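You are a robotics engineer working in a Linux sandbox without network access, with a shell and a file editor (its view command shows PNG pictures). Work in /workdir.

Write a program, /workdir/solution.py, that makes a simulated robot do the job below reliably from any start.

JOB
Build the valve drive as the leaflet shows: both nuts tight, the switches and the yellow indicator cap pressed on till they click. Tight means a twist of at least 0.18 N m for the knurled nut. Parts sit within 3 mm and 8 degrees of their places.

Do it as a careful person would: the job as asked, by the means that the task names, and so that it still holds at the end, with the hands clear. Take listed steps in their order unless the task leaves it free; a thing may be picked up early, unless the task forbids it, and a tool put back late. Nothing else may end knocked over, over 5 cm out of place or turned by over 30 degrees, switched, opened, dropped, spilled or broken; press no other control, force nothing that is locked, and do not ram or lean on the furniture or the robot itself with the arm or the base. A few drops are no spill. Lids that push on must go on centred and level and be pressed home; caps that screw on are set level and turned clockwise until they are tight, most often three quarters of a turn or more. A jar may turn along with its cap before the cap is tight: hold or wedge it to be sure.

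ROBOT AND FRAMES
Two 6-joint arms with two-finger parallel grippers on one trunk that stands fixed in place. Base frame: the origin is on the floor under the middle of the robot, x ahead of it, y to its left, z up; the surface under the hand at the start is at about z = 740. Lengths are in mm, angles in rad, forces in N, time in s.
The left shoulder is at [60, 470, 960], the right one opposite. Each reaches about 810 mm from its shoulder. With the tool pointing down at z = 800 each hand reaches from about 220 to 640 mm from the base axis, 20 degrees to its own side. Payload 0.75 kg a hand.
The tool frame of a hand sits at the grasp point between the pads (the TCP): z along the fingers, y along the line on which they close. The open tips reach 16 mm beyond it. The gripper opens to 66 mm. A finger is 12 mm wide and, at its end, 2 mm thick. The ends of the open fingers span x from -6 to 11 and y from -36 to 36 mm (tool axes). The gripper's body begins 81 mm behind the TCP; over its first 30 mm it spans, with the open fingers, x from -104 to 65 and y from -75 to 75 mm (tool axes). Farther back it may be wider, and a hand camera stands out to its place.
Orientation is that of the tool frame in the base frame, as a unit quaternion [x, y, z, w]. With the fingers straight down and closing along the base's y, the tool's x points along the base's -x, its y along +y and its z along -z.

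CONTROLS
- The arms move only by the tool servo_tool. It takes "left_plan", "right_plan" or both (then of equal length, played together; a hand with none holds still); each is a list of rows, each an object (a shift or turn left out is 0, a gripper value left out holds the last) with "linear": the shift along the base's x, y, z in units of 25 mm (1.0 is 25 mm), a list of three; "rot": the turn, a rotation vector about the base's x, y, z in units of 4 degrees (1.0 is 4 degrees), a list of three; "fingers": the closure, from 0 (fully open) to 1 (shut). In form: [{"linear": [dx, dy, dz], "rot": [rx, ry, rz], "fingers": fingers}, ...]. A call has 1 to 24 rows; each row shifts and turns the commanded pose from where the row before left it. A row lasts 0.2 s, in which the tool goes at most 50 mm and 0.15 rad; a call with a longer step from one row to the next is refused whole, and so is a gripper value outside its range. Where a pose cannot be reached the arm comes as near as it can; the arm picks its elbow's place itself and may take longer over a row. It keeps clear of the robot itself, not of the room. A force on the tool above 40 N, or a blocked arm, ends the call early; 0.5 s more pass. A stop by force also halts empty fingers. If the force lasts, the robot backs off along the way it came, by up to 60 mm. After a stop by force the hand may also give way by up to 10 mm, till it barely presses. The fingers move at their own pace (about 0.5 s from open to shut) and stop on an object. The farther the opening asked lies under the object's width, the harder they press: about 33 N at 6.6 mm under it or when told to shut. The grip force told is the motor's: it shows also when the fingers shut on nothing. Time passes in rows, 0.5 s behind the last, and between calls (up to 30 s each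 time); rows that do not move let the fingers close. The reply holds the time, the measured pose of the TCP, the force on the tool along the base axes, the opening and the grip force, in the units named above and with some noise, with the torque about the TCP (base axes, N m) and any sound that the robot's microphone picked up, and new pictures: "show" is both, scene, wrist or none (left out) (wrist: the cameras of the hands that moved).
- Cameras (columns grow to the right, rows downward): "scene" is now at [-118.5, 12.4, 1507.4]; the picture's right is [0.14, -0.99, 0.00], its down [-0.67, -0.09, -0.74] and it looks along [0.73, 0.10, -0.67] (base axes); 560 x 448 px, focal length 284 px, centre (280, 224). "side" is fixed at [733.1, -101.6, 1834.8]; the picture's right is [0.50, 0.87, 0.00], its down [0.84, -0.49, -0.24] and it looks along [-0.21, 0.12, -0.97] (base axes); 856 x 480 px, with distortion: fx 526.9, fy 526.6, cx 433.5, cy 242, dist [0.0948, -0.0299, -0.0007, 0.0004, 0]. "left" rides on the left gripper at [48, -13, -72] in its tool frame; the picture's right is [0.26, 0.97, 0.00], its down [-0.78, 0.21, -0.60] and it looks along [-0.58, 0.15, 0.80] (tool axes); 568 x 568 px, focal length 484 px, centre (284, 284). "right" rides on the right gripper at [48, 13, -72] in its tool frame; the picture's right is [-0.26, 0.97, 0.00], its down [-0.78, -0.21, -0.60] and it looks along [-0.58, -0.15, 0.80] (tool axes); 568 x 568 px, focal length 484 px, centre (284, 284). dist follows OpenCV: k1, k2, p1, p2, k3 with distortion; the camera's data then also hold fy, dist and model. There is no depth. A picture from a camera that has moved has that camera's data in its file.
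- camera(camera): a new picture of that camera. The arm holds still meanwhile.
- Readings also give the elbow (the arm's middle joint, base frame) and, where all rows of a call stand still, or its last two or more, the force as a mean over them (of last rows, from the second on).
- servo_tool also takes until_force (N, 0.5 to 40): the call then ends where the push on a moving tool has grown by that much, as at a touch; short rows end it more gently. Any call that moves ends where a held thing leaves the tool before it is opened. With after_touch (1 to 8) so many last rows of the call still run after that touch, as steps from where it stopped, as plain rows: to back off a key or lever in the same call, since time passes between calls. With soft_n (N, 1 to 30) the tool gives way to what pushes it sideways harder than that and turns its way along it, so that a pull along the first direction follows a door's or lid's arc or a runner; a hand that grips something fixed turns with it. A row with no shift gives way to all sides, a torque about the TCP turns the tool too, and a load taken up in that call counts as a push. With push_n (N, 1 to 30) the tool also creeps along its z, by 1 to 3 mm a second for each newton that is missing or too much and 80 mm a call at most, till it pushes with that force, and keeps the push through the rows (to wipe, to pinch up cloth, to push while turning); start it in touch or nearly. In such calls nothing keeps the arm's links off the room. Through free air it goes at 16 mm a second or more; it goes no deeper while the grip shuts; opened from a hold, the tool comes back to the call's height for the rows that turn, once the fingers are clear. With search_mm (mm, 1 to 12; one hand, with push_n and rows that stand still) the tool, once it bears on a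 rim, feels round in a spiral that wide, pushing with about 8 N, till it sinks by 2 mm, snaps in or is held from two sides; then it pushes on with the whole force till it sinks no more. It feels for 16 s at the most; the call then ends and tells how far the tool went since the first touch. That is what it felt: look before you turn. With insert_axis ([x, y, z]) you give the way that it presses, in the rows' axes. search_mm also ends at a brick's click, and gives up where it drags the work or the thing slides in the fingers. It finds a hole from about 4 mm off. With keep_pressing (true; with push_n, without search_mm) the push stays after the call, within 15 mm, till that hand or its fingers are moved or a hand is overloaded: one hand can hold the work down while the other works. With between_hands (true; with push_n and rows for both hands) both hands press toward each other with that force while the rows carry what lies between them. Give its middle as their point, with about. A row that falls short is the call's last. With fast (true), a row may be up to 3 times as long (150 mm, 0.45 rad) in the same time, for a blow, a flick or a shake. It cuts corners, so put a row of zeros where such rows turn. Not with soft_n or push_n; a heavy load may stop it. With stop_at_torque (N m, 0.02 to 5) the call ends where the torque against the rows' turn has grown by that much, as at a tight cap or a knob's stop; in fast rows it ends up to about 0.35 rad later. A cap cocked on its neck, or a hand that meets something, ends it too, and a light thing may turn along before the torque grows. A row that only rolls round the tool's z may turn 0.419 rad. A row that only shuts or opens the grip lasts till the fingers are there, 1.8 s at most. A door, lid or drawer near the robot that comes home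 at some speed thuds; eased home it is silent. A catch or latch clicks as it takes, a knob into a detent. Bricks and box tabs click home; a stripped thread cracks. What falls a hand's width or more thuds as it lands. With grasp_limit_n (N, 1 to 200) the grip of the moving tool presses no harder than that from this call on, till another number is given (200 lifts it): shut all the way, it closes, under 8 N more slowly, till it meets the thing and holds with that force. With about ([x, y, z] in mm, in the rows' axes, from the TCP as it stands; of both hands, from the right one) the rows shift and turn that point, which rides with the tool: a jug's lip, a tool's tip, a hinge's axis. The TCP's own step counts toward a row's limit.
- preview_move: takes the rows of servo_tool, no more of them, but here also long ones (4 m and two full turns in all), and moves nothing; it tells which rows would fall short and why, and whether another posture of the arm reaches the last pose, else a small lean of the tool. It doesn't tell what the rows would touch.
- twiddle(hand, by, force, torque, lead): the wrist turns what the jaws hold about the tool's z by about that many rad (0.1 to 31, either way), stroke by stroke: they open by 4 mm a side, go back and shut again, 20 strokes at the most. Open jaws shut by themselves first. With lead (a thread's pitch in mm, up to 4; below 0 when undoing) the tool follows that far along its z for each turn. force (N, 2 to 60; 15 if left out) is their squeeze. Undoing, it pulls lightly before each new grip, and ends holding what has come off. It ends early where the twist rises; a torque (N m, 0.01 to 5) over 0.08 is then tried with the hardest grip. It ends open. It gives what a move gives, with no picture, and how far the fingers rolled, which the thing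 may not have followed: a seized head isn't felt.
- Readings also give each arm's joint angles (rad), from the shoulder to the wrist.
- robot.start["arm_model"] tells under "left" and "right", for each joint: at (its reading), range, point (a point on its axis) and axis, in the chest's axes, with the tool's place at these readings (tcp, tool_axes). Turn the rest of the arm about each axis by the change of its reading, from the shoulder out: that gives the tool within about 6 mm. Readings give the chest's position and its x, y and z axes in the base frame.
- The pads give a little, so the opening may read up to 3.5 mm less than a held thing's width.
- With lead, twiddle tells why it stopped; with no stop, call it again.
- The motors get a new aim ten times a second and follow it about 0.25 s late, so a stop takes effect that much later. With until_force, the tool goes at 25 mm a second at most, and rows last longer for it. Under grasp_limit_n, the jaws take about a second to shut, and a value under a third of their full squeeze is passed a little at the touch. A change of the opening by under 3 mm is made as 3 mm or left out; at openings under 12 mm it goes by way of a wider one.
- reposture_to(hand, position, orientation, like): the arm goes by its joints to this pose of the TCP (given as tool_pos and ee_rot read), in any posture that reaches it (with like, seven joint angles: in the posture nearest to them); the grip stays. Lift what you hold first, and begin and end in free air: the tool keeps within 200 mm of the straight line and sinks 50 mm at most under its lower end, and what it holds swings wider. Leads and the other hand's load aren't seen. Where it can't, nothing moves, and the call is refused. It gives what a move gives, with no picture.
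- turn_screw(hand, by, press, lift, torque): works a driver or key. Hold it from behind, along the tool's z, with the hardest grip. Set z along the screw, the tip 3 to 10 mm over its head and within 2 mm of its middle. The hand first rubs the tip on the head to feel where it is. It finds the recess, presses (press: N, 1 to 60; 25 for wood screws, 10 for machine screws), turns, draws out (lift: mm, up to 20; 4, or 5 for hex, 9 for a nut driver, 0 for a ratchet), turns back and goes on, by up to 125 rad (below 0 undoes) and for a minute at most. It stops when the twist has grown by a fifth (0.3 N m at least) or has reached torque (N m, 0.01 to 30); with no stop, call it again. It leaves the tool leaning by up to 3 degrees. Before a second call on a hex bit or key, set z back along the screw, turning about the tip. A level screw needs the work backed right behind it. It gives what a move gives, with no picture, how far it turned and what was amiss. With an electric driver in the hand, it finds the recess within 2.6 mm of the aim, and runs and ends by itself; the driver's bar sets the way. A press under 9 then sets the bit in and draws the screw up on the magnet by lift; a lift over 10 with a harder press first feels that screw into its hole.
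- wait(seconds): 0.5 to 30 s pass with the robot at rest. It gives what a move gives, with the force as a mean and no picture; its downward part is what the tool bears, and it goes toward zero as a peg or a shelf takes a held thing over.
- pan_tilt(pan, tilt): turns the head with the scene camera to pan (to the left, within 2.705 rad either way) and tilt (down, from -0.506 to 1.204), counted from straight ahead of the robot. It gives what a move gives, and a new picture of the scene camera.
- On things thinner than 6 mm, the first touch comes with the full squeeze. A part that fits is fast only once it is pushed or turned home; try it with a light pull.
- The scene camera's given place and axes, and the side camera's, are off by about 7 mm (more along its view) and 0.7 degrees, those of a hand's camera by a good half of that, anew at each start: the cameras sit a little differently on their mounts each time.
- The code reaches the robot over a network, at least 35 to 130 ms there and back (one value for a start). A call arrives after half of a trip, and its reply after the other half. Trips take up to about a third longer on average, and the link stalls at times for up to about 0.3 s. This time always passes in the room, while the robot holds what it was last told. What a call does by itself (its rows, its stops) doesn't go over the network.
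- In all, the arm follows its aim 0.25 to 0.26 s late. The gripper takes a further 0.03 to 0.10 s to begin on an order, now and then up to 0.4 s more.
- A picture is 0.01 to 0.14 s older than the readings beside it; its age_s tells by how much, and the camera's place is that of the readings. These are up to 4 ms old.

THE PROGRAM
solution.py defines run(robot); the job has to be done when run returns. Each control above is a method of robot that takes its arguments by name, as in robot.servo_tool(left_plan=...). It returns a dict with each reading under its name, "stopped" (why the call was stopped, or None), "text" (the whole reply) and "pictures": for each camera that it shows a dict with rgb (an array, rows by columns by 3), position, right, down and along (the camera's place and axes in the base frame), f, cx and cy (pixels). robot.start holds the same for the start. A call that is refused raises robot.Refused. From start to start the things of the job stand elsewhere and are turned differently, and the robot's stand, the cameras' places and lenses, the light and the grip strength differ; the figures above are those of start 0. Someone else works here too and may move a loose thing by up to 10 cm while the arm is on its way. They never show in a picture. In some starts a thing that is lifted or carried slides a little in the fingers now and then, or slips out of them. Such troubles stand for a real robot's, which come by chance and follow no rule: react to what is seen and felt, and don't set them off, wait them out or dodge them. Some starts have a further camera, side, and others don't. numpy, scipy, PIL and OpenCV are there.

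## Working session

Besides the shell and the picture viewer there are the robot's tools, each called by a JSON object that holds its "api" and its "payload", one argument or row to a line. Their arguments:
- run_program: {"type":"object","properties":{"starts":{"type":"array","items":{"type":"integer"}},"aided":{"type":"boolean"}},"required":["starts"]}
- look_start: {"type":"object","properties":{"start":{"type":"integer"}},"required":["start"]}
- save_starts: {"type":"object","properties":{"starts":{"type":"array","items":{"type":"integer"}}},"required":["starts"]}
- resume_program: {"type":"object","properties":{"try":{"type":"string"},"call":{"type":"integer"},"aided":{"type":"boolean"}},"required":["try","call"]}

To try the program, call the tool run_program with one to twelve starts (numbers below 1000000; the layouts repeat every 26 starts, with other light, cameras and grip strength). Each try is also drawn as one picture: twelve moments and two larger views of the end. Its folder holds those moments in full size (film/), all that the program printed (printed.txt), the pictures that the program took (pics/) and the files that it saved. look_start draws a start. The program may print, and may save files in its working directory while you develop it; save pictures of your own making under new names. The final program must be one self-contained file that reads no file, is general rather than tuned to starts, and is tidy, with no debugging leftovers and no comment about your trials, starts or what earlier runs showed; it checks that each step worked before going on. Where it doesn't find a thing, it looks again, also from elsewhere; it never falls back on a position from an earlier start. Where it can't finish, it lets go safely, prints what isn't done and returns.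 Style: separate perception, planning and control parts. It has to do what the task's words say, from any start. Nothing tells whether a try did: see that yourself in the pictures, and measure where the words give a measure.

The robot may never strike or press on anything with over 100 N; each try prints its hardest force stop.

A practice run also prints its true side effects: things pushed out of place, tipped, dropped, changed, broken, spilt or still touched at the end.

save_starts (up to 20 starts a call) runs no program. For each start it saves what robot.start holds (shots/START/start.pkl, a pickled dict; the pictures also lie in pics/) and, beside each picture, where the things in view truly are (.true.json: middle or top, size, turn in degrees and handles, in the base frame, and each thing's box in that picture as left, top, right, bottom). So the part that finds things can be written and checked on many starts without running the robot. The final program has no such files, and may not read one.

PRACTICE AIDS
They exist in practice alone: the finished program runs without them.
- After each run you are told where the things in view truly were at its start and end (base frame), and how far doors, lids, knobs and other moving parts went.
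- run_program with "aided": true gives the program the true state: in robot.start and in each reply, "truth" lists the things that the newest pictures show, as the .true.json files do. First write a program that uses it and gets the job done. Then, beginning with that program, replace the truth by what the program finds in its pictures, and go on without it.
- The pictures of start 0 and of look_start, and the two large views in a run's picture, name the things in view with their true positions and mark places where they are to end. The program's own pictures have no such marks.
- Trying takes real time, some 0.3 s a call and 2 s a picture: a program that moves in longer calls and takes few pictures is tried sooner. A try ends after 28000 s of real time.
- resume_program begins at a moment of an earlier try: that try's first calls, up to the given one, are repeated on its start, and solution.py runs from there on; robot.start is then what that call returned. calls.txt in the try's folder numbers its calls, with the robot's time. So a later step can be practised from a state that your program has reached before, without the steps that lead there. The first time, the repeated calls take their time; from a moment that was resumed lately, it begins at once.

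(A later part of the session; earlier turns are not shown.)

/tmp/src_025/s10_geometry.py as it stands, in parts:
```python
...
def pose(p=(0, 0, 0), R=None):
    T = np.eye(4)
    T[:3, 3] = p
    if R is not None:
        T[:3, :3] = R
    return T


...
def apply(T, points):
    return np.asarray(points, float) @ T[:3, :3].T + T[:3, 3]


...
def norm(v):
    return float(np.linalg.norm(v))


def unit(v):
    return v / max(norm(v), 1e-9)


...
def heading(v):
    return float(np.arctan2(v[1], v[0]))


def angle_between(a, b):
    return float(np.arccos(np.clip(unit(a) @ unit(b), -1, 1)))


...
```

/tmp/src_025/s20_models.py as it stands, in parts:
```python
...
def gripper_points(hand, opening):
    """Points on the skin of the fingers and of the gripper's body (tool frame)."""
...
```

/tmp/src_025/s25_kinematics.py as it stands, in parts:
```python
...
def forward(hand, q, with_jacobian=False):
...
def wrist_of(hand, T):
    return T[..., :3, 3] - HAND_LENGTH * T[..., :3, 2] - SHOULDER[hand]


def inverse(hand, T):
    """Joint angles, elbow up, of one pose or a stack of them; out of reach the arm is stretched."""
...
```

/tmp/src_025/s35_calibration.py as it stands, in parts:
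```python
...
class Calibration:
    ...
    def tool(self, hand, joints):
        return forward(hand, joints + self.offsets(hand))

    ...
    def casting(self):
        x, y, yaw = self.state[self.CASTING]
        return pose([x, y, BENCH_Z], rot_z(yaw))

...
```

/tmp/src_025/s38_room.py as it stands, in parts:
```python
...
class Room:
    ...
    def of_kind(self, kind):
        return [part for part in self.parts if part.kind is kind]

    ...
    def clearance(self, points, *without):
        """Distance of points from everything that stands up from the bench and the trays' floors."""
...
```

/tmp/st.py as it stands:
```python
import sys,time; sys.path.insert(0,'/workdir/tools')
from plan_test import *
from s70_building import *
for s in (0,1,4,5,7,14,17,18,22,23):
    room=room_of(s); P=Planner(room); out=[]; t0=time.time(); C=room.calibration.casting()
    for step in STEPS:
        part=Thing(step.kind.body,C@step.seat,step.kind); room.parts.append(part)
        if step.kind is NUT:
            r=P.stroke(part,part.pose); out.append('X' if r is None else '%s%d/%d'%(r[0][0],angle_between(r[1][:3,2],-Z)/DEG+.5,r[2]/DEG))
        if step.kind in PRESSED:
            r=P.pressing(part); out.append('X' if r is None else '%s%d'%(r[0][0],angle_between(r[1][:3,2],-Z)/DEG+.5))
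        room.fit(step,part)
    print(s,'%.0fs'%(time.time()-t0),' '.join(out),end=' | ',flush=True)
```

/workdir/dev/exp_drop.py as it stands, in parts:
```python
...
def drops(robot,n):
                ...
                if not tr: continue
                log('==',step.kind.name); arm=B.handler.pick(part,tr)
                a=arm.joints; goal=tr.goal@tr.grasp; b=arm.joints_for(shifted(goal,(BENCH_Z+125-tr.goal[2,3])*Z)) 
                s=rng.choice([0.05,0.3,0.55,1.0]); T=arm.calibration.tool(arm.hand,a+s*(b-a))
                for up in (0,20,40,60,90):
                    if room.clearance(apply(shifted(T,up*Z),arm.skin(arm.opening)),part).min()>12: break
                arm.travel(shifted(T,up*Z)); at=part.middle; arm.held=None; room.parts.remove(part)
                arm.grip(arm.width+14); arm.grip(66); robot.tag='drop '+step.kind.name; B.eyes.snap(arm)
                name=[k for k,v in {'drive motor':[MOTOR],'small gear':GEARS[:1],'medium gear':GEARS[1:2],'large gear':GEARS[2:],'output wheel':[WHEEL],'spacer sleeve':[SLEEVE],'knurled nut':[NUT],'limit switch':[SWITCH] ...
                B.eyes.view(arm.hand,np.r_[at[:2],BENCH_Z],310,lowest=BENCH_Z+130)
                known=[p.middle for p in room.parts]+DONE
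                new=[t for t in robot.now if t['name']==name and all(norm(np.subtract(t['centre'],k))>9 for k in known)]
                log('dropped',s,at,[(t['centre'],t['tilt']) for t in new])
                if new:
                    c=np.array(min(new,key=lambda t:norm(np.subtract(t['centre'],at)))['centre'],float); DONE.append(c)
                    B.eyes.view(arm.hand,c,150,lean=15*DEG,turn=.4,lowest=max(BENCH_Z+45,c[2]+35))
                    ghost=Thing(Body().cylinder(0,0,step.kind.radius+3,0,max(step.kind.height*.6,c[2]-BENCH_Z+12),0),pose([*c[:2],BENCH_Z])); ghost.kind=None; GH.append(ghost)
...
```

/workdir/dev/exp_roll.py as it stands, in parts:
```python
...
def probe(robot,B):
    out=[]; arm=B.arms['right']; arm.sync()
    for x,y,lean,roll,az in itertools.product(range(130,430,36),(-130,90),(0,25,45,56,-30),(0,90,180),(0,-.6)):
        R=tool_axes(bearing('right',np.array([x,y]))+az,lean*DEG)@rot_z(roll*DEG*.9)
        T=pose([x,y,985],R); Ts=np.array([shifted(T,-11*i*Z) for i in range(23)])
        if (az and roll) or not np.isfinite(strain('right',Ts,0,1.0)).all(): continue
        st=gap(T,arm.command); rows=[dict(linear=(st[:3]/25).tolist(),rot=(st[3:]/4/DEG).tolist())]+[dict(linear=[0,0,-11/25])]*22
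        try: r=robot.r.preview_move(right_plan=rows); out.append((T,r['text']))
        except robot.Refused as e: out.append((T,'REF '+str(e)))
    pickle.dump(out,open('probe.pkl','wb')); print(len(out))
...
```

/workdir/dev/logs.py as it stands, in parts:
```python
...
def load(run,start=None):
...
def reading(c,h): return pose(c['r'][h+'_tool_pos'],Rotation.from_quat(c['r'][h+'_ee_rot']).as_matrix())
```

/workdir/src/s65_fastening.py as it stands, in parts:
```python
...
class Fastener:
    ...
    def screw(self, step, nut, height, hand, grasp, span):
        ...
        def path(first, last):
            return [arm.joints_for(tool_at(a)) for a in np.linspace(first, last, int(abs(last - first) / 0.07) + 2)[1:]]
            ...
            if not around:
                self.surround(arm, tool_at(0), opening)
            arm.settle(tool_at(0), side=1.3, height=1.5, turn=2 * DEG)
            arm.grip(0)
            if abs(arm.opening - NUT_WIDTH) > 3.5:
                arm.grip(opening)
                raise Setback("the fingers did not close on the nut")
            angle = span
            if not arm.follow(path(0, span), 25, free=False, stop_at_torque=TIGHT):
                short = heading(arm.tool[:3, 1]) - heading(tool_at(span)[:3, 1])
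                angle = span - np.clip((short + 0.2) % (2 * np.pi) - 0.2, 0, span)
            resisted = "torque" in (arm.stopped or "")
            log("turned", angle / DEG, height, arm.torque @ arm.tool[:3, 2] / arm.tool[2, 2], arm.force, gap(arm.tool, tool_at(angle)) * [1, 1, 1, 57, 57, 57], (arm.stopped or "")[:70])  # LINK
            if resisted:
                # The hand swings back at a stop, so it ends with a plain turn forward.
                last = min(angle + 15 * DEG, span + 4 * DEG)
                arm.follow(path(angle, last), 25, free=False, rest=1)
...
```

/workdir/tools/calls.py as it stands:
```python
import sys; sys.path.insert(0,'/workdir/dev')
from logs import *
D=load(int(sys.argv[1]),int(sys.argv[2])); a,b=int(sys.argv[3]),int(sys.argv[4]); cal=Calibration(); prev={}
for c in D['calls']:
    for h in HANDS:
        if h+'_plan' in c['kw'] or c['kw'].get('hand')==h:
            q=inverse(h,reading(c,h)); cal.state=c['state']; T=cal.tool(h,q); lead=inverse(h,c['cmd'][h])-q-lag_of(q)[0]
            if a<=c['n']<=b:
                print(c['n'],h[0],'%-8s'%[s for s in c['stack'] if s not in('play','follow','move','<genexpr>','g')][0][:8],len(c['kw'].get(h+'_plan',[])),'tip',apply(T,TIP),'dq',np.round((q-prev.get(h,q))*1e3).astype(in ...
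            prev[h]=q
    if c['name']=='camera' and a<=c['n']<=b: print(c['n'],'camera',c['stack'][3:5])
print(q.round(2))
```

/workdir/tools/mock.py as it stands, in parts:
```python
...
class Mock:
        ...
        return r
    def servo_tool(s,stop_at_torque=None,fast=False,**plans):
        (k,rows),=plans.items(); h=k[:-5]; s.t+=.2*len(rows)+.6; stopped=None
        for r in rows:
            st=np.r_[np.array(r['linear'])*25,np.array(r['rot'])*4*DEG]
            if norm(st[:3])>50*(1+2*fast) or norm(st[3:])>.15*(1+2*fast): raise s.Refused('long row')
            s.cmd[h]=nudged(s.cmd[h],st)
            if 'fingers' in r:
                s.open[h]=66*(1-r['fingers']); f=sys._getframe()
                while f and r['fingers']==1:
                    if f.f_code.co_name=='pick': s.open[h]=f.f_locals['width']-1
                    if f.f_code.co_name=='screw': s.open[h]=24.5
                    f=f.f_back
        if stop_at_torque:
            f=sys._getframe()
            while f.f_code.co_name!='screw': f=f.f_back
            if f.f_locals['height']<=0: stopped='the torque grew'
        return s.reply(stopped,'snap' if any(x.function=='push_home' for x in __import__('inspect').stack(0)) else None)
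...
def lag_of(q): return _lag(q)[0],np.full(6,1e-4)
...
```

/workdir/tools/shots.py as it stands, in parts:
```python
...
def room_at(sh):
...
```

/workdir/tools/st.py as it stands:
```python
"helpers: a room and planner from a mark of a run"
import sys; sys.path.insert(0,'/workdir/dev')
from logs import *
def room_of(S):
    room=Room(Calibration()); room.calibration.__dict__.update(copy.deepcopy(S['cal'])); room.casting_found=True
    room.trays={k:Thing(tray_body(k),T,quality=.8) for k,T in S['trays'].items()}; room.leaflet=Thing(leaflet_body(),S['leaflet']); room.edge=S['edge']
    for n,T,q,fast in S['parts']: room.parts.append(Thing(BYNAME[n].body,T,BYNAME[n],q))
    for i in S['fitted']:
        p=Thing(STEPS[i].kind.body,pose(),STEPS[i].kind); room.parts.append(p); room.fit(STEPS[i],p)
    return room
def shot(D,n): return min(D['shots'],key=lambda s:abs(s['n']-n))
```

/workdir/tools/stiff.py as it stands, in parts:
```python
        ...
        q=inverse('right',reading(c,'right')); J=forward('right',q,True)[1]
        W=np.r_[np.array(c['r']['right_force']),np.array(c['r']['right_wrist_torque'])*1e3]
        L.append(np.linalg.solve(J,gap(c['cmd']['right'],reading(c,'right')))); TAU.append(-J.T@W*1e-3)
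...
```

```bash
cd /workdir; python3 tools/calls.py 25 43 530 550 | cut -c1-190;  python3 tools/calls.py 25 31 393 433 | cut -c1-190; python3 - <<'EOF'
import sys; sys.path.insert(0,'/workdir/tools')
from st import *
for s,a,b in ((43,480,560),(31,370,440)):
    D=load(25,s)
    for sh in D['shots']:
        if a<sh['n']<b: print(s,sh['n'],[(t['name'][:6],t['centre'],t['yaw']) for t in sh['truth'] if t['name'] in('knurled nut',) or 'cast' in t['name'] or 'base' in t['name']])
    for c in D['calls']:
        if a<c['n']<b and 'screw' in c['stack'] and c['name']=='servo_tool' and ('stop_at_torque' in c['kw'] or c['stack'][:3]==['play','follow','screw']): print(c['n'],len(c['kw'].get('left_plan',c['kw'].get('right_plan'))),c['r']['text'][:330].replace('\n',' | '), c['r'].get('left_wrist_torque'),c['r'].get('right_wrist_torque'))
EOF
```

```text
530 camera ['gauge', 'roll_down']
531 r travel   6 tip [588.8 -23.8 865. ] dq [   4  197 -504 -408  429  330] lead [  1  34 -19   4  -7  -8] F [-16 -11   0] 65.9  
532 camera ['gauge', 'screw']
533 r surround 3 tip [590.7 -12.6 851.4] dq [  15   78 -111  -22   23   35] lead [ -1  46 -44   0   7  -1] F [-16 -10   0] 35.1  
534 r surround 4 tip [593.3  -5.6 827.8] dq [  8  84 -90  -9   0  15] lead [  0  60 -69  -4  20   6] F [-15 -11   2] 35.1  
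535 r settle   1 tip [594.1  -6.1 824.7] dq [  0  -6  24   2 -21  -2] lead [  2  41 -46  -6   6   0] F [15 10  2] 35.1  
536 r settle   1 tip [594.5  -5.7 824.8] dq [  1 -13  28   4 -23  -6] lead [ -1  47 -60  -3  21  -5] F [15  9  1] 35.1  
537 r grip     1 tip [596.   -6.7 825.1] dq [ -3  -3   6   4  -6 -14] lead [  2  50 -66  -7  27   9] F [6 4 1] 24.0  
538 r screw    12 tip [595.4 -10.6 825.8] dq [ 153 -162  304 -713 -290 1169] lead [  88  210 -366 -330  316  592] F [3 4 6] 23.2 stopped in row 8 (right hand): the torque grew by the amount 
539 r screw    5 tip [595.8  -0.  837.4] dq [  60   47 -114 -233  102  312] lead [ -3  59 -44 -19  34 116] F [-12 -20  14] 23.5  
540 r grip     1 tip [598.2  -1.9 838. ] dq [ -1   5 -11 -14   9  55] lead [ -2  53 -32  -5  25  61] F [ -9 -14  13] 32.9  
541 r screw    7 tip [589.1 -18.7 836.6] dq [ -6 -72 131 -12 -17 -59] lead [ 18 -55 -28   9  41  63] F [ -8 -10   1] 34.3 stopped in row 7 (right hand): the force on the tool passed its limi
542 r sync     0 tip [590.4 -20.  838. ] dq [-2  0 -6  1  7 -1] lead [  1  17 -10   3  -3  -4] F [-10 -11   0] 34.3  
543 r travel   13 tip [590.3 -26.3 860. ] dq [ -229    49  -165   986   220 -1506] lead [ -1  29 -23   5  -1  -3] F [-12  -9   0] 65.9  
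544 camera ['gauge', 'screw']
545 r surround 3 tip [591.5 -12.9 846.1] dq [  19   85 -123  -24   25   39] lead [  0  31 -31   0   8   5] F [-17 -11   2] 35.1  
546 r surround 3 tip [596.   -5.1 824.9] dq [   6  108 -144  -11   23   30] lead [ 3 17 -2  0 -5 -3] F [-3 -2  3] 35.1  
547 r settle   2 tip [595.8  -3.7 834.2] dq [  1   6 -42  -5  30   6] lead [  0  11   9   6 -17  -4] F [-12  -8   2] 35.1  
548 r settle   1 tip [595.4  -6.  827.5] dq [  0 -11  40  -4 -21  -2] lead [  0  22 -28   2   9   4] F [ 8  5 -1] 35.1  
549 r grip     1 tip [592.1  -3.9 826.4] dq [ 5  5 -8 -3 10 -7] lead [ -6  18 -19   5  -1  11] F [-9 -6  0] 20.0  
550 r grip     1 tip [591.6  -3.2 830.5] dq [  0   2 -17  -1  14   4] lead [ -6  16  -2   6 -16   7] F [-11  -7   1] 34.8  
[-0.  -0.4  2.1 -0.1  1.4 -0. ]
393 camera ['gauge', 'roll_down']
394 l travel   6 tip [591.9  56.5 862.9] dq [  82  207 -431  -90  492  355] lead [  8  51 -73   7  35  -8] F [-11  13   0] 65.8  
395 camera ['gauge', 'screw']
396 l surround 3 tip [606.2  61.6 847.8] dq [-25  66 -82  23   8 -28] lead [  8  57 -85   6  39 -17] F [-12  13   0] 34.8  
397 l surround 4 tip [612.4  59.7 824.6] dq [ -6  73 -68   4  -4 -13] lead [  5  58 -81   4  32 -11] F [-13  13   1] 34.8  
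398 l settle   2 tip [614.9  57.1 824.8] dq [  0  -8  25 -14 -39   7] lead [  5  44 -66   9  29  -2] F [ 4 -5  2] 34.8  
399 l settle   1 tip [614.8  57.2 824.8] dq [  0 -10  22 -10 -17  13] lead [  5  45 -71  16  44  -7] F [ 12 -13   4] 34.5  
400 l grip     1 tip [614.3  59.2 824.9] dq [-2  1 -6  7 14 -4] lead [  6  44 -64   9  30  -3] F [-10  12   0] 24.4  
401 l screw    14 tip [612.5  59.1 824.9] dq [ -39 -109  210   93 -211 -215] lead [ -234   167  -301  1116   259 -1888] F [-10  10   0] 24.6 stopped in row 3 (left hand): the torque grew by 
402 l screw    5 tip [615.6  57.6 824.5] dq [ -56  -43   84  235 -149 -421] lead [  8 -10  -9  -2  -4   3] F [ 6 -5  0] 24.6  
403 l grip     1 tip [616.5  55.8 825.6] dq [  1   0   3  -7 -14  12] lead [  6 -10 -12   5  10  -8] F [ 14 -12  -4] 34.5  
404 l screw    4 tip [603.5  63.4 861.3] dq [   3 -106   75   20   45  -11] lead [ 13 -12  -6  -7   8   0] F [ 12 -11  -4] 34.5  
405 l sync     0 tip [601.9  60.5 863.7] dq [ 7  0 -8 -7 10  8] lead [  6 -11   2  -1  -1  -8] F [-7  7 -1] 34.5  
406 l travel   6 tip [590.   50.4 863. ] dq [ 125  161 -304 -330  387  642] lead [  0  32 -31  -1  11  -4] F [-11  14   0] 65.5  
407 camera ['gauge', 'screw']
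408 l surround 3 tip [604.5  55.7 848.8] dq [-24  62 -75  15   1 -26] lead [  0  37 -45   2  17 -14] F [-12  13   1] 34.5  
409 l surround 4 tip [610.6  49.8 836.9] dq [   2   85 -124    0   34  -21] lead [-14  25  15  -2 -40   0] F [-24  17  14] 36.8  
410 l settle   2 tip [610.3  50.1 836.7] dq [  0   5 -11   5   9 -17] lead [-16  22  26   3 -32  11] F [-15  10  13] 36.0  
411 l settle   1 tip [610.2  50.3 836.7] dq [-2 -4  5  7 -3 -9] lead [-17  27  12   2 -23  14] F [-19  16  11] 35.7  
412 l grip     1 tip [614.9  51.6 838.3] dq [ -8  -1   0   0 -16   5] lead [-9 28 11  1 -8  9] F [ 2 -6 10] 0.0  
413 l grip     1 tip [615.4  50.5 843.5] dq [  1   2 -19   2  12  -5] lead [-10  26  31   0 -19  14] F [ 2 -3  2] 35.1  
414 l free_han 7 tip [599.3  50.8 880.9] dq [  19 -119  107   -1   27    8] lead [  5  -5 -18  -3  14  -5] F [ 16 -16  -3] 35.1  
415 l sync     0 tip [600.1  49.8 885.2] dq [  0   1 -15   2   7  -4] lead [ 5 -6 -3 -5  6  0] F [ 6 -7  1] 35.1  
416 l travel   2 tip [595.2  54.5 863.8] dq [  0 -30 129 -27 -78  59] lead [ -1 -14   4  -7  -4   7] F [ 14 -16  -2] 66.1  
417 camera ['gauge', 'screw']
418 l surround 4 tip [608.   59.4 850.6] dq [-19  61 -75   7   9 -18] lead [ -1  34 -37   4  11  -9] F [-12  13   1] 35.1  
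419 l surround 4 tip [616.2  55.7 828.9] dq [ -7  66 -54   0 -30  -4] lead [ -4  40 -46   5  13 -12] F [-12  12   3] 35.1  
420 l grip     1 tip [616.1  54.4 829.1] dq [  1   8 -18   6   9  -4] lead [ -5  32 -29   0   4  -8] F [-14  14   1] 23.2  
421 l screw    14 tip [615.1  55.  829.1] dq [ -40 -135  269   77 -250 -192] lead [ -244   151  -263  1108   239 -1890] F [-7  9 -3] 23.2 stopped in row 3 (left hand): the torque grew by the
422 l screw    5 tip [614.1  55.3 828.7] dq [ -51  -60  116  211 -153 -359] lead [ -6  -9  -1   8 -17 -52] F [ 5 -7  1] 23.8  
423 l grip     1 tip [616.3  55.3 829.4] dq [ -4   1  -1   7 -11 -51] lead [ -2 -10   1   1  -6  -1] F [ 11 -10  -2] 34.8  
424 l screw    5 tip [601.8  62.7 863.6] dq [   8 -105   76    2   49   -4] lead [  3 -18   1   7  -5  -8] F [ 14 -10  -3] 34.8  
425 l sync     0 tip [601.7  62.3 864.4] dq [ 1 -1  1 -2 -2  7] lead [  3 -16   0   9  -3 -14] F [-6  6 -2] 34.8  
426 l travel   6 tip [593.7  52.1 864.6] dq [ 118  169 -319 -318  383  636] lead [ -1  23 -16   2   2  -3] F [-9 12  0] 65.8  
427 camera ['gauge', 'screw']
428 l surround 3 tip [609.   57.7 852.3] dq [-26  56 -69  17  -6 -30] lead [  0  34 -37   7  16 -13] F [-14  13   0] 34.8  
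429 l surround 4 tip [615.5  55.4 829.1] dq [ -7  74 -70   9  -7 -14] lead [ -3  33 -31  -1   2  -5] F [-12  12   2] 34.8  
430 l grip     1 tip [616.2  54.6 829.4] dq [ -1   5 -10   3   2  -6] lead [ -2  29 -20  -4   0   0] F [-14  13   2] 24.6  
431 l screw    14 tip [613.7  55.4 829.1] dq [ -54 -173  348  112 -334 -286] lead [ -228   184  -332  1067   314 -1784] F [-7  8 -2] 23.2 stopped in row 5 (left hand): the torque grew by the
432 l screw    5 tip [613.2  56.  828.5] dq [ -58  -39   69  293 -107 -452] lead [ -4  -9  -2   5 -19 -40] F [ 2 -3  1] 24.1  
433 l grip     1 tip [614.6  54.7 830. ] dq [  0   0   0  -4 -11 -20] lead [ -4  -9  -1   9  -8 -20] F [ 8 -8 -3] 34.2  
[-0.  -0.4  2.1  0.   1.4 -0.1]
43 482 [('valve ', [497.0, 11.0, 788.0], -13.0), ('knurle', [403.0, 32.0, 828.0], 153.0), ('knurle', [590.0, -11.0, 831.0], -51.0)]
43 497 [('valve ', [500.0, 13.0, 788.0], -11.0), ('knurle', [406.0, 32.0, 828.0], 154.0), ('knurle', [594.0, -6.0, 829.0], 173.0)]
43 513 [('valve ', [500.0, 12.0, 788.0], -12.0), ('knurle', [406.0, 32.0, 828.0], 154.0), ('knurle', [594.0, -7.0, 828.0], 150.0)]
43 530 [('valve ', [500.0, 12.0, 788.0], -12.0), ('knurle', [406.0, 32.0, 828.0], 154.0), ('knurle', [594.0, -9.0, 828.0], 151.0)]
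43 532 [('valve ', [500.0, 12.0, 788.0], -12.0), ('knurle', [406.0, 32.0, 828.0], 154.0), ('knurle', [594.0, -9.0, 828.0], 151.0)]
43 544 [('valve ', [494.0, 7.0, 788.0], -19.0), ('knurle', [403.0, 37.0, 828.0], 147.0), ('knurle', [585.0, -24.0, 828.0], 140.0)]
43 557 [('valve ', [494.0, 7.0, 788.0], -19.0), ('knurle', [403.0, 37.0, 828.0], 147.0), ('knurle', [585.0, -24.0, 828.0], 140.0)]
538 12 time_s: 936.4 | left_tool_pos: [298.3, 482.6, 1008.3] | left_ee_rot: [0.018, 1.0, 0.011, 0.003] | left_force: [-1.0, -0.5, -0.9] | left_wrist_torque: [0.03, 0.0, -0.03] | left_gripper_width: 34.6 | left_gripper_force: 0.0 | left_joint angles: [-0.035, -0.386, 0.0, 2.133, -0.023, 1.389, -0.068] | left_elbow: [2.1, 468.0, 1260.0] | right_tool_pos:  [0.03, 0.0, -0.03] [-0.32, 0.06, -0.09]
539 5 time_s: 938.1 | left_tool_pos: [298.3, 482.6, 1008.3] | left_ee_rot: [0.018, 1.0, 0.011, 0.003] | left_force: [-0.7, 0.1, -0.7] | left_mean force: [-0.23, 0.08, -0.09] | left_wrist_torque: [-0.03, -0.02, 0.01] | left_gripper_width: 34.6 | left_gripper_force: 0.0 | left_joint angles: [-0.035, -0.386, 0.0, 2.133, -0.023, 1.389, -0.068] | left_elbow [-0.03, -0.02, 0.01] [1.76, 3.28, 4.14]
31 376 [('valve ', [519.0, 61.0, 788.0], -7.0), ('knurle', [423.0, 72.0, 828.0], -71.0), ('knurle', [614.0, 50.0, 828.0], -14.0)]
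31 393 [('valve ', [518.0, 62.0, 788.0], -6.0), ('knurle', [423.0, 73.0, 828.0], -70.0), ('knurle', [614.0, 52.0, 828.0], -98.0)]
31 395 [('valve ', [518.0, 62.0, 788.0], -6.0), ('knurle', [423.0, 73.0, 828.0], -70.0), ('knurle', [614.0, 52.0, 828.0], -98.0)]
31 407 [('valve ', [519.0, 63.0, 788.0], -6.0), ('knurle', [423.0, 73.0, 828.0], -70.0), ('knurle', [614.0, 52.0, 828.0], -107.0)]
31 417 [('valve ', [522.0, 60.0, 788.0], -7.0), ('knurle', [427.0, 72.0, 828.0], -71.0), ('knurle', [618.0, 48.0, 828.0], -108.0)]
31 427 [('valve ', [522.0, 60.0, 788.0], -7.0), ('knurle', [427.0, 72.0, 828.0], -71.0), ('knurle', [618.0, 48.0, 828.0], -127.0)]
31 439 [('valve ', [523.0, 60.0, 788.0], -7.0), ('knurle', [427.0, 72.0, 828.0], -71.0), ('knurle', [618.0, 48.0, 828.0], -127.0)]
401 14 time_s: 702.1 | left_tool_pos: [603.6, 49.6, 843.0] | left_ee_rot: [0.108, 0.932, -0.042, 0.343] | left_force: [-10.0, 10.2, 0.3] | left_wrist_torque: [-0.17, -0.04, -0.19] | left_gripper_width: 24.6 | left_gripper_force: 32.6 | left_joint angles: [0.75, 0.983, 0.0, 0.862, -0.501, 0.721, 0.801] | left_elbow: [267.1, 277.2, 1076.8] | right_tool_po [-0.17, -0.04, -0.19] [-0.04, 0.03, -0.01]
402 5 time_s: 703.8 | left_tool_pos: [608.2, 50.5, 844.1] | left_ee_rot: [0.226, 0.91, -0.079, 0.339] | left_force: [6.2, -5.4, -0.5] | left_mean force: [5.89, -6.27, -0.17] | left_wrist_torque: [0.38, 0.17, 0.12] | left_gripper_width: 24.6 | left_gripper_force: 33.1 | left_joint angles: [0.696, 0.941, 0.0, 0.944, -0.272, 0.576, 0.386] | left_elbow: [2 [0.38, 0.17, 0.12] [0.0, -0.03, 0.0]
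421 14 time_s: 726.9 | left_tool_pos: [606.1, 45.6, 847.2] | left_ee_rot: [0.104, 0.931, -0.046, 0.347] | left_force: [-7.2, 8.9, -2.8] | left_wrist_torque: [-0.19, -0.09, -0.15] | left_gripper_width: 23.2 | left_gripper_force: 32.6 | left_joint angles: [0.754, 0.995, 0.0, 0.829, -0.499, 0.733, 0.803] | left_elbow: [267.0, 275.8, 1073.0] | right_tool_po [-0.19, -0.09, -0.15] [-0.01, -0.02, 0.01]
422 5 time_s: 728.5 | left_tool_pos: [606.5, 48.2, 848.2] | left_ee_rot: [0.205, 0.914, -0.084, 0.34] | left_force: [4.9, -7.1, 1.2] | left_mean force: [5.69, -7.38, 0.46] | left_wrist_torque: [0.14, 0.23, 0.43] | left_gripper_width: 23.8 | left_gripper_force: 32.3 | left_joint angles: [0.702, 0.935, 0.0, 0.946, -0.286, 0.579, 0.447] | left_elbow: [271 [0.14, 0.23, 0.43] [0.0, -0.04, -0.01]
431 14 time_s: 739.8 | left_tool_pos: [604.9, 46.7, 847.6] | left_ee_rot: [0.147, 0.924, -0.057, 0.349] | left_force: [-7.1, 8.0, -2.1] | left_wrist_torque: [-0.22, -0.04, -0.19] | left_gripper_width: 23.2 | left_gripper_force: 32.9 | left_joint angles: [0.738, 0.96, 0.0, 0.902, -0.457, 0.654, 0.696] | left_elbow: [267.0, 282.0, 1083.1] | right_tool_pos [-0.22, -0.04, -0.19] [0.02, 0.01, -0.04]
432 5 time_s: 741.4 | left_tool_pos: [606.5, 49.9, 848.5] | left_ee_rot: [0.251, 0.903, -0.096, 0.336] | left_force: [1.7, -3.2, 0.7] | left_mean force: [3.51, -5.22, 1.1] | left_wrist_torque: [0.15, 0.18, 0.35] | left_gripper_width: 24.1 | left_gripper_force: 32.7 | left_joint angles: [0.681, 0.92, 0.0, 0.972, -0.166, 0.546, 0.248] | left_elbow: [273. [0.15, 0.18, 0.35] [-0.01, -0.05, 0.03]
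```

```bash
cd /workdir; python3 tools/calls.py 25 31 323 344 | cut -c1-150; python3 - <<'EOF'
import sys; sys.path.insert(0,'/workdir/tools')
from st import *
for s,h,ns in ((31,'left',(305,325,331,341,348,358,365,375,382,392,399,411)),(43,'right',(447,464,481,496,512,529,536))):
    D=load(25,s)
    for c in D['calls']:
        if c['n'] in ns:
            q=inverse(h,reading(c,h)); print(s,c['n'],(c['sag'][h]*1e3).round().astype(int).tolist(),'q',q.round(2).tolist(),'reach %.0f %.0f'%(norm(wrist_of(h,reading(c,h))),norm(wrist_of(h,c['cmd'][h]))),(lag_of(q)[1]*1e3).round().tolist())
EOF
ls runs/025_start43/film | head -20
```

```text
323 l grip     1 tip [601.6  73.4 871.4] dq [ 0  1 -2 -8  7  3] lead [ -2 -11   2   9  -4  -8] F [11 -8 -4] 66.1  
324 camera ['check_on_casting', 'advance']
325 l travel   10 tip [587.3  63.8 869.4] dq [  210   -93   224 -1028  -259  1544] lead [-1 26 -8  5 -3 -9] F [0 0 3] 66.1  
326 camera ['gauge', 'roll_down']
327 l surround 3 tip [600.6  60.5 857.8] dq [-12  63 -80  31  12 -43] lead [ -3  30 -27   3   4  -4] F [-10   8   0] 38.9  
328 l surround 4 tip [610.3  55.1 833.8] dq [ -4  80 -69  -5 -10   1] lead [ -5  23 -13  -3 -11   5] F [-9  9  2] 38.9  
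329 l settle   1 tip [611.1  55.2 834.2] dq [-1  0 -1 -2 -2  1] lead [ -5  20 -13   3  -7   2] F [-6  4  2] 38.9  
330 l grip     1 tip [613.1  54.7 835. ] dq [ -3   2  -2   1 -10   3] lead [ -3  18 -10   2   3  -1] F [-1  1  2] 29.0  
331 l rub      24 tip [624.6  55.8 837.4] dq [-13  29 -63  28  23 -37] lead [-19  -5  -7   5   9 -14] F [ 14 -15  -4] 29.6  
332 l rub      2 tip [612.6  58.8 836.7] dq [  8 -42  82 -24 -26  29] lead [-19  -5  -5 -12   3   9] F [ 12 -14  -4] 29.6  
333 l rub      24 tip [627.6  57.7 841.8] dq [-13  40 -92  35  36 -42] lead [-14  -2   5  -7  -2   0] F [ 14 -14  -2] 29.3  
334 l rub      2 tip [620.5  66.2 844.7] dq [ -1 -51  94 -54 -40  62] lead [ -5   7  -7   6   6 -10] F [ 12 -11   0] 29.0  
335 l rub      24 tip [631.   62.8 842.8] dq [ -8  45 -83  46  28 -53] lead [-5  5 -7  1  9 -7] F [ 16 -15  -2] 29.3  
336 l rub      2 tip [622.1  70.9 841. ] dq [  3 -43  89 -57 -30  63] lead [  1   6 -13  16   7 -18] F [ 11 -10  -1] 29.0  
337 l rub      24 tip [625.4  57.1 840.2] dq [  8  44 -84  62  29 -67] lead [-15   5 -12  -6  10  -2] F [ 15 -14  -2] 29.6  
338 l rub      2 tip [611.8  60.2 833.8] dq [ 11 -37  91 -49 -35  53] lead [-19   0 -20   2  12  -2] F [ 12 -14  -4] 29.3  
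339 l roll_dow 5 tip [610.3  59.3 831.7] dq [ 3  4 -5  9  9 -1] lead [  5  35 -36  -1  11   4] F [-10   9   1] 39.4  
340 l roll_dow 6 tip [594.1  69.3 870.2] dq [   5 -127  103   21   29  -20] lead [  6   0 -20  -1   6   1] F [ 8 -7 -4] 39.4  
341 l travel   4 tip [589.9  66.5 864.3] dq [  9   1  24 -36 -24  40] lead [  7  26 -14  -6   4   9] F [1 0 1] 66.1  
342 camera ['gauge', 'roll_down']
343 l surround 3 tip [602.3  62.7 855.5] dq [ -8  58 -79  17  17 -28] lead [  0  33 -31   4   8   2] F [-9  8  1] 38.9  
344 l surround 4 tip [609.9  58.7 830.6] dq [ -5  69 -45 -11 -26  13] lead [  0  36 -42   3  10   1] F [-8  8  3] 38.9  
[-0.  -0.4  2.1  0.   1.4 -0.1]
31 305 [[-1, 4, -3, 2, 2, 0], [0, 0, -4, -4, 3, 1]] q [0.83, 0.71, 1.11, 0.02, 1.3, 2.22] reach 544 548 [3.0, 16.0, 7.0, 4.0, 3.0, 3.0]
31 325 [[1, 4, -7, 5, -2, -3], [0, 2, -4, 1, 0, -2]] q [0.74, 0.75, 1.2, -0.51, 0.49, 0.7] reach 532 533 [3.0, 16.0, 7.0, 4.0, 3.0, 3.0]
31 331 [[-1, 5, -8, 4, -4, -2], [-2, 6, -6, 0, 0, -2]] q [0.71, 0.92, 0.98, -0.46, 0.5, 0.62] reach 560 561 [3.0, 17.0, 7.0, 4.0, 3.0, 3.0]
31 341 [[-1, 7, -9, 3, -3, 0], [0, 7, -8, -1, 1, -1]] q [0.74, 0.76, 1.2, -0.51, 0.48, 0.68] reach 531 534 [3.0, 16.0, 7.0, 4.0, 3.0, 3.0]
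31 348 [[2, 8, -18, 3, 3, 2], [2, 13, -12, -1, 6, 2]] q [0.71, 0.93, 0.99, -0.46, 0.51, 0.62] reach 559 561 [3.0, 17.0, 7.0, 4.0, 3.0, 3.0]
31 358 [[2, 11, -18, 4, 3, -1], [3, 14, -15, 2, 8, 1]] q [0.74, 0.75, 1.21, -0.52, 0.48, 0.7] reach 530 534 [3.0, 16.0, 7.0, 4.0, 3.0, 3.0]
31 365 [[3, 14, -26, 5, 7, -4], [3, 21, -18, 5, 10, -1]] q [0.71, 0.93, 0.99, -0.46, 0.5, 0.62] reach 559 562 [3.0, 17.0, 7.0, 4.0, 3.0, 3.0]
31 375 [[3, 14, -27, 4, 7, -2], [5, 20, -20, 2, 10, 0]] q [0.74, 0.77, 1.19, -0.51, 0.48, 0.68] reach 532 535 [3.0, 16.0, 7.0, 4.0, 3.0, 3.0]
31 382 [[5, 11, -24, 2, 6, 1], [5, 15, -19, 2, 9, 2]] q [0.71, 0.93, 1.0, -0.46, 0.48, 0.62] reach 557 562 [3.0, 17.0, 7.0, 4.0, 3.0, 3.0]
31 392 [[5, 13, -24, 1, 7, 3], [7, 15, -21, -1, 11, 3]] q [0.74, 0.76, 1.19, -0.52, 0.48, 0.69] reach 532 535 [3.0, 16.0, 7.0, 4.0, 3.0, 3.0]
31 399 [[7, 14, -32, 4, 11, -3], [7, 21, -23, 1, 18, -1]] q [0.79, 1.09, 0.66, -0.6, 0.92, 1.02] reach 590 595 [3.0, 18.0, 7.0, 4.0, 3.0, 3.0]
31 411 [[0, 9, -26, 3, 5, 0], [3, 15, -15, -1, 12, -3]] q [0.81, 1.14, 0.51, -0.57, 1.04, 0.96] reach 599 598 [4.0, 19.0, 7.0, 4.0, 3.0, 3.0]
43 447 [[1, 7, -5, 2, 2, 2], [-1, 7, -9, 0, 2, 0]] q [0.58, 0.8, 1.21, 0.94, 0.54, -1.27] reach 530 534 [3.0, 17.0, 7.0, 4.0, 3.0, 3.0]
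43 464 [[1, 8, -11, 1, 3, 4], [-2, 10, -12, -4, 3, 2]] q [0.58, 0.8, 1.2, 0.92, 0.54, -1.26] reach 532 534 [3.0, 17.0, 7.0, 4.0, 3.0, 3.0]
43 481 [[-1, 10, -19, 4, 6, 5], [-3, 13, -17, -2, 6, 4]] q [0.58, 0.81, 1.19, 0.93, 0.54, -1.26] reach 533 535 [3.0, 17.0, 7.0, 4.0, 3.0, 3.0]
43 496 [[-1, 12, -18, 9, 3, 0], [-4, 14, -17, 3, 4, -2]] q [0.58, 0.81, 1.19, 0.92, 0.54, -1.25] reach 533 535 [3.0, 17.0, 7.0, 4.0, 3.0, 3.0]
43 512 [[-1, 14, -18, 12, 1, -6], [-3, 17, -13, 9, 1, -8]] q [0.58, 0.83, 1.17, 0.93, 0.55, -1.27] reach 536 538 [3.0, 17.0, 7.0, 4.0, 3.0, 3.0]
43 529 [[-1, 14, -13, 12, 0, -8], [-4, 16, -12, 9, -2, -12]] q [0.58, 0.83, 1.15, 0.92, 0.56, -1.25] reach 538 539 [3.0, 17.0, 7.0, 4.0, 3.0, 3.0]
43 536 [[-1, 15, -17, 4, 2, -6], [-3, 20, -13, 5, 3, -5]] q [0.61, 1.17, 0.5, 0.49, 0.97, -0.88] reach 599 602 [4.0, 19.0, 7.0, 4.0, 3.0, 3.0]
00_0s.png
01_33s.png
02_57s.png
03_102s.png
04_173s.png
05_257s.png
06_321s.png
07_448s.png
08_620s.png
09_813s.png
10_907s.png
11_1010s.png
```

```bash
cd /workdir; cat > /tmp/t3.py <<'EOF'
import sys; sys.path.insert(0,'/workdir/tools')
from st import *
def rows(D,h):
    for c in D['calls']:
        if h+'_plan' in c['kw'] or c['kw'].get('hand')==h:
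            T=reading(c,h); q=inverse(h,T); _,J=forward(h,q,True)
            tau=J.T@np.r_[c['r'][h+'_force'],np.array(c['r'][h+'_wrist_torque'])*1e3]
            true=q+lag_of(q)[0]-tau/STIFFNESS
            cmd=c['cmd'][h]
            if c['name']=='reposture_to': cmd=pose(c['kw']['position'],Rotation.from_quat(c['kw']['orientation']).as_matrix())
            w=wrist_of(h,T); d=wrist_of(h,cmd)-wrist_of(h,forward(h,true)); u=unit(w); s=unit(np.cross(Z,w)); 
            yield c,q,norm(w),np.array([d@u,d@s,d@np.cross(u,s)]),-tau/STIFFNESS*1e3,(inverse(h,cmd)-true)*1e3
if __name__=='__main__':
    D=load(25,int(sys.argv[1])); h=sys.argv[2]
    for c,q,r,d,l,e in rows(D,h):
        if int(sys.argv[3])<=c['n']<=int(sys.argv[4]): print(c['n'],'%-8s'%[s for s in c['stack'] if s not in('play','follow','move','<genexpr>','g')][0][:8],'%.0f'%r,d,l.round().astype(int),e.round().astype(int),'STOP' if c['r']['stopped'] else '')
EOF
python3 /tmp/t3.py 31 left 306 433 | sed 's/  */ /g' | awk 'NR%2==0 || /sync|STOP|travel/'
```

```text
306 sync 545 [ 0.6 -1.4 0.1] [-3 -2 2 -3 7 -1] [ 3 2 -5 6 -3 0] 
307 travel 553 [ 1.6 1.6 -8.8] [ 6 2 -4 1 -9 -3] [ -3 22 -11 -5 8 8] 
308 travel 553 [ 1.6 0.5 -7.4] [ 4 3 -3 0 -8 -5] [ -1 19 -12 -3 7 10] 
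310 pick 563 [ 1.6 -4.9 -10.6] [-12 0 -10 0 -16 2] [ 9 24 -11 5 26 -4] 
312 settle 575 [ 1.1 -2.2 -12.5] [ -2 0 -10 0 -19 -5] [ 4 26 -8 8 16 1] 
314 pick 574 [0.3 2.8 7.9] [ 8 -5 10 2 22 6] [ -5 -11 -6 0 -33 -8] 
316 travel 580 [ -0.3 -7.3 -10.1] [-11 1 -4 1 -12 4] [ 13 14 7 9 4 -12] 
318 lower 577 [-0.2 1.3 -7.6] [ 5 6 6 -1 5 8] [ -2 11 4 11 -15 -21] 
321 grip 575 [ 0.3 -3.7 -10.9] [-7 2 -2 -2 -6 -2] [ 6 19 0 10 2 -4] 
323 grip 561 [0.4 3.7 4.3] [ 4 -5 7 -3 20 -5] [ -7 -5 -5 12 -25 -3] 
325 travel 532 [ 2. 1.1 -6.8] [ 1 7 5 2 1 -2] [ -2 19 -13 3 -5 -6] 
327 surround 543 [ 2.4 4. -13.1] [ 5 -2 -12 -3 -17 4] [ -7 32 -16 6 20 -9] 
329 settle 552 [ 1.1 3.3 -8.4] [ 0 1 -5 -1 -10 5] [-6 19 -8 3 2 -4] 
331 rub 560 [ 2.2 -8.6 6.4] [-35 -3 12 -4 26 -9] [ 15 -2 -19 10 -17 -4] 
333 rub 561 [ 1.2 -5.8 5. ] [-24 1 15 -1 27 -11] [ 10 -4 -11 -6 -29 12] 
335 rub 560 [ 2.8 -9.1 5.6] [-21 3 17 0 29 -14] [ 16 2 -24 0 -20 6] 
337 rub 559 [ 3. -2.5 5.1] [-20 1 15 -1 26 -13] [ 5 4 -27 -5 -17 12] 
339 roll_dow 549 [ 3.4 1.3 -13.5] [ 8 -2 -12 -2 -18 4] [ -2 37 -24 2 28 0] 
341 travel 531 [ 2.5 0.4 -7.6] [ 8 3 3 2 1 -3] [ -1 22 -16 -8 3 12] 
344 surround 548 [ 4.5 9.1 -9.6] [ 16 2 -8 -2 -17 -5] [-17 34 -34 5 26 7] 
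346 settle 549 [ 3.6 2.3 -10.3] [ 10 1 -9 -2 -15 1] [ -4 32 -27 1 26 1] 
348 rub 559 [ 3.2 -7.3 6.5] [-31 -5 11 -4 24 -11] [ 13 3 -28 1 -17 6] 
350 rub 559 [ 4.5 -10.3 6.1] [-34 1 15 -3 27 -10] [ 19 8 -38 9 -10 -3] 
352 rub 559 [ 3.8 -5.4 6.1] [-27 -3 13 -3 25 -12] [ 10 6 -34 9 -12 0] 
354 rub 559 [ 4.5 -11.5 5.9] [-37 0 14 -5 28 -16] [ 21 8 -37 13 -14 -2] 
356 roll_dow 550 [ 4.1 -0.1 -10.2] [ 4 2 -6 0 -13 7] [ 0 34 -31 14 21 -21] 
358 travel 530 [ 5. -11.7 4.5] [-14 -4 10 0 17 -6] [ 22 9 -35 3 -11 6] 
361 surround 549 [ 4.7 -1.1 -12.7] [ -1 0 -9 -3 -16 3] [ 2 40 -35 12 20 -10] 
363 settle 549 [ 5.1 -2.5 -11.3] [ 0 2 -4 0 -6 3] [ 4 40 -39 10 19 -12] 
365 rub 559 [ 3.9 -7.6 5.4] [-29 -5 11 -4 24 -12] [ 14 7 -34 -2 -12 12] 
367 rub 558 [ 5.3 -8.7 4.7] [-32 -6 10 -5 23 -10] [ 16 14 -45 2 -5 8] 
369 rub 558 [ 5.1 -13.1 4.1] [-40 -8 8 -7 22 -9] [ 24 14 -42 7 -1 8] 
371 rub 559 [ 4.3 -8.1 6.2] [-28 -5 12 -3 25 -10] [ 15 8 -37 -8 -5 17] 
373 roll_dow 549 [ 4.9 5.8 -11.5] [ 23 0 -10 0 -18 1] [-11 39 -37 12 40 -4] 
375 travel 532 [ 3.4 -9.6 7.6] [-9 -4 10 1 18 -8] [ 18 -1 -25 -16 -13 29] 
378 surround 552 [ 2.5 3.1 -11.9] [ 12 -1 -10 -4 -19 -6] [ -6 30 -17 2 21 10] 
380 settle 553 [ 2.8 -1.5 -10.1] [ 6 -1 -9 -2 -14 2] [ 3 29 -21 9 23 -1] 
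382 rub 557 [ 5.8 -12.4 7.5] [-33 -4 12 -5 27 -12] [ 23 11 -49 -7 3 18] 
384 rub 559 [ 4.5 -15. 7.2] [-32 2 17 -2 30 -14] [ 27 6 -38 -3 -13 13] 
386 rub 558 [ 5.2 -11.9 7.3] [-33 -5 11 -5 24 -12] [ 21 9 -44 3 2 7] 
388 rub 559 [ 4.8 -10.7 5.5] [-21 2 16 0 27 -12] [ 19 11 -42 -12 -8 22] 
390 roll_dow 551 [ 4.3 -0.2 -11.5] [ 28 11 -3 4 -13 1] [ 0 38 -34 3 30 -4] 
392 travel 532 [ 3.5 -6.4 -8.6] [-3 6 5 3 3 4] [ 12 28 -23 -12 4 12] 
394 travel 582 [ 5.3 11.5 -15. ] [ 28 -4 -13 -5 -30 -4] [-20 55 -60 12 65 -4] 
396 surround 588 [ 5.2 7.7 -15.7] [ 21 -5 -13 -3 -31 5] [-13 62 -71 9 70 -22] 
398 settle 591 [ 4.6 -13.6 -1.1] [-18 6 7 3 12 6] [ 23 38 -73 6 17 -8] 
400 grip 590 [ 3.9 11.2 -14.7] [ 26 -7 -13 2 -28 10] [-19 50 -51 8 58 -13] 
401 screw 573 [ 6.3 147.1 -15.1] [ 16 -5 -13 -4 -22 4] [ -250 171 -289 1120 281 -1892] STOP
402 screw 564 [ 1.3 -6.3 10.5] [-3 1 6 4 8 8] [ 11 -11 -15 -6 -13 -4] 
404 screw 555 [ 1.6 -14.3 7.6] [-14 -5 9 1 24 7] [ 26 -6 -15 -8 -15 -7] 
405 sync 556 [ 1.2 4.2 -9.1] [ 8 -4 -11 -3 -15 -4] [-8 20 -8 12 20 -6] 
406 travel 586 [ 2.1 19.8 -16. ] [ 34 -4 -13 -2 -32 -4] [-34 36 -17 2 43 -1] 
409 surround 598 [-0.8 2.2 -7.3] [-10 20 -1 8 -47 -1] [ -4 4 16 -10 7 1] 
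411 settle 599 [ -0.6 13.9 -10.2] [ 6 16 -1 12 -38 6] [-23 10 13 -11 15 8] 
413 grip 599 [ -1. 0.9 -20.5] [-9 5 4 2 5 3] [ -1 21 26 -3 -25 11] 
415 sync 595 [ 0.8 -8.3 0. ] [-15 5 8 2 17 0] [ 14 6 -13 -4 -18 4] 
416 travel 586 [ 0.6 -18.4 10.8] [-32 0 13 -3 37 -4] [ 32 -14 -9 -4 -40 12] 
418 surround 592 [ 2.1 13.1 -13.9] [ 21 -2 -11 0 -30 2] [-22 36 -25 4 41 -11] 
420 grip 596 [ 1.4 13.6 -16.8] [ 18 -4 -13 -2 -34 3] [-23 36 -16 1 38 -11] 
421 screw 576 [ 1.7 156.5 -20.9] [ 23 -11 -15 -5 -21 1] [ -267 161 -249 1113 259 -1890] STOP
422 screw 564 [ 0.9 -7.5 10.6] [-19 5 9 -6 12 -30] [ 13 -14 -10 14 -29 -22] 
424 screw 555 [ 0.9 -2. 11.6] [ 0 -2 12 4 26 3] [ 4 -15 -11 3 -30 -11] 
425 sync 555 [ 1.4 5.1 -7.3] [ 9 -6 -10 0 -13 5] [ -9 18 -9 3 20 -14] 
426 travel 587 [ 1. 17.5 -14. ] [ 29 -3 -11 1 -28 0] [-30 26 -5 1 30 -3] 
429 surround 596 [ 1.6 14.6 -14.8] [ 22 -2 -10 2 -32 4] [-25 35 -21 -3 34 -9] 
431 screw 569 [ 10.7 143.4 -18.4] [ 16 -9 -13 -5 -18 1] [ -244 192 -319 1072 332 -1786] STOP
433 grip 561 [ 0.6 -3.8 5.1] [-11 -3 5 -4 11 -8] [ 7 -6 -7 13 -19 -12] 
```

```bash
cd /workdir; cat > /tmp/t4.py <<'EOF'
import sys; sys.path.insert(0,'/workdir/tools')
from st import *
from shots import room_at
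D=load(25,43); room=room_at(shot(D,532)); h='right'; cal=room.calibration
print('casting',cal.casting()[:3,3],heading(cal.casting()[:3,0])/DEG,'leaflet',room.leaflet.pose[:3,3])
for c in D['calls']:
    if 536<=c['n']<=542:
        q=inverse(h,reading(c,h)); T=cal.tool(h,q); f,b=gripper_points(h,round(c['r'][h+'_gripper_width']))
        nut=min(room.of_kind(NUT),key=lambda p:-p.pose[0,3])
        cf,cb=room.clearance(apply(T,f),nut),room.clearance(apply(T,b),nut)
        print(c['n'],q.round(2).tolist(),'az %.0f lean %.0f'%(heading(T[:3,2])/DEG,angle_between(T[:3,2],-Z)/DEG),'y',T[:3,1].round(2).tolist(),'fingers',cf.min().round(1),f[cf.argmin()],'body',cb.min().round(1),b[cb.argmin()],c['r'][h+'_force'],c['r'][h+'_wrist_torque'])
        print('   ',[l for l in c['r']['text'].split('\n') if not l.startswith(('left','right','time','chest','head'))])
ims=[cv2.resize(cv2.imread('runs/025_start43/film/'+f),None,fx=.9,fy=.9) for f in ('10_907s.png','11_1010s.png')]
print(ims[0].shape)
cv2.imwrite('/tmp/m2.png',np.hstack(ims))
EOF
python3 /tmp/t4.py; python3 tools/shots.py 25 43 530,532,544 0.8 3
```

```text
casting [500.6  12.6 740. ] -12.432817917671391 leaflet [723.3  54.4 749.6]
536 [0.61, 1.17, 0.5, 0.49, 0.97, -0.88] az 74 lean 40 y [-0.96, 0.28, -0.0] fingers 0.8 [ 9.2 19.1 16. ] body 30.0 [ -24.  -75. -104.] [14.6, 8.9, 1.4] [-0.14, 0.23, 0.06]
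    []
537 [0.6, 1.17, 0.51, 0.49, 0.96, -0.89] az 74 lean 41 y [-0.96, 0.27, -0.01] fingers 1.0 [ 9.2 13.6 16. ] body 30.0 [ -24.  -75. -104.] [6.2, 4.2, 1.2] [0.1, 0.02, 0.01]
    []
538 [0.76, 1.01, 0.81, -0.22, 0.67, 0.28] az 32 lean 39 y [-0.55, 0.84, -0.01] fingers 1.7 [ 9.2 13.1 16. ] body 30.0 [ -24.  -75. -104.] [2.8, 3.8, 6.4] [-0.32, 0.06, -0.09]
    ['stopped in row 8 (right hand): the torque grew by the amount asked; the commanded pose is now the measured one']
539 [0.82, 1.06, 0.7, -0.46, 0.77, 0.59] az 21 lean 41 y [-0.41, 0.91, -0.05] fingers 1.9 [  9.2 -12.   16. ] body 30.0 [ -24.  -75. -104.] [-11.7, -19.5, 13.6] [1.76, 3.28, 4.14]
    []
540 [0.82, 1.06, 0.69, -0.47, 0.78, 0.64] az 20 lean 41 y [-0.37, 0.93, -0.02] fingers 8.8 [  9.2 -16.5  16. ] body 30.0 [ -24.  -75. -104.] [-9.3, -14.4, 12.6] [1.27, 1.65, 2.56]
    []
541 [0.81, 0.99, 0.82, -0.48, 0.77, 0.58] az 18 lean 39 y [-0.41, 0.91, -0.09] fingers 2.7 [ 15.8  32.7 -17. ] body 30.0 [ -24.  -75. -104.] [-8.3, -9.8, 1.2] [-0.17, 0.08, -0.11]
    ['stops so far: 1, the hardest at 40 N', 'stopped in row 7 (right hand): the force on the tool passed its limit at 40 N (the readings are from after the stop); the commanded pose is now the measured one']
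542 [0.81, 0.99, 0.81, -0.48, 0.77, 0.58] az 18 lean 39 y [-0.41, 0.91, -0.09] fingers 4.2 [ 15.8  32.7 -17. ] body 30.0 [ -24.  -75. -104.] [-10.1, -11.0, 0.5] [0.11, -0.16, 0.13]
    ['stops so far: 1, the hardest at 40 N']
(360, 576, 3)
```

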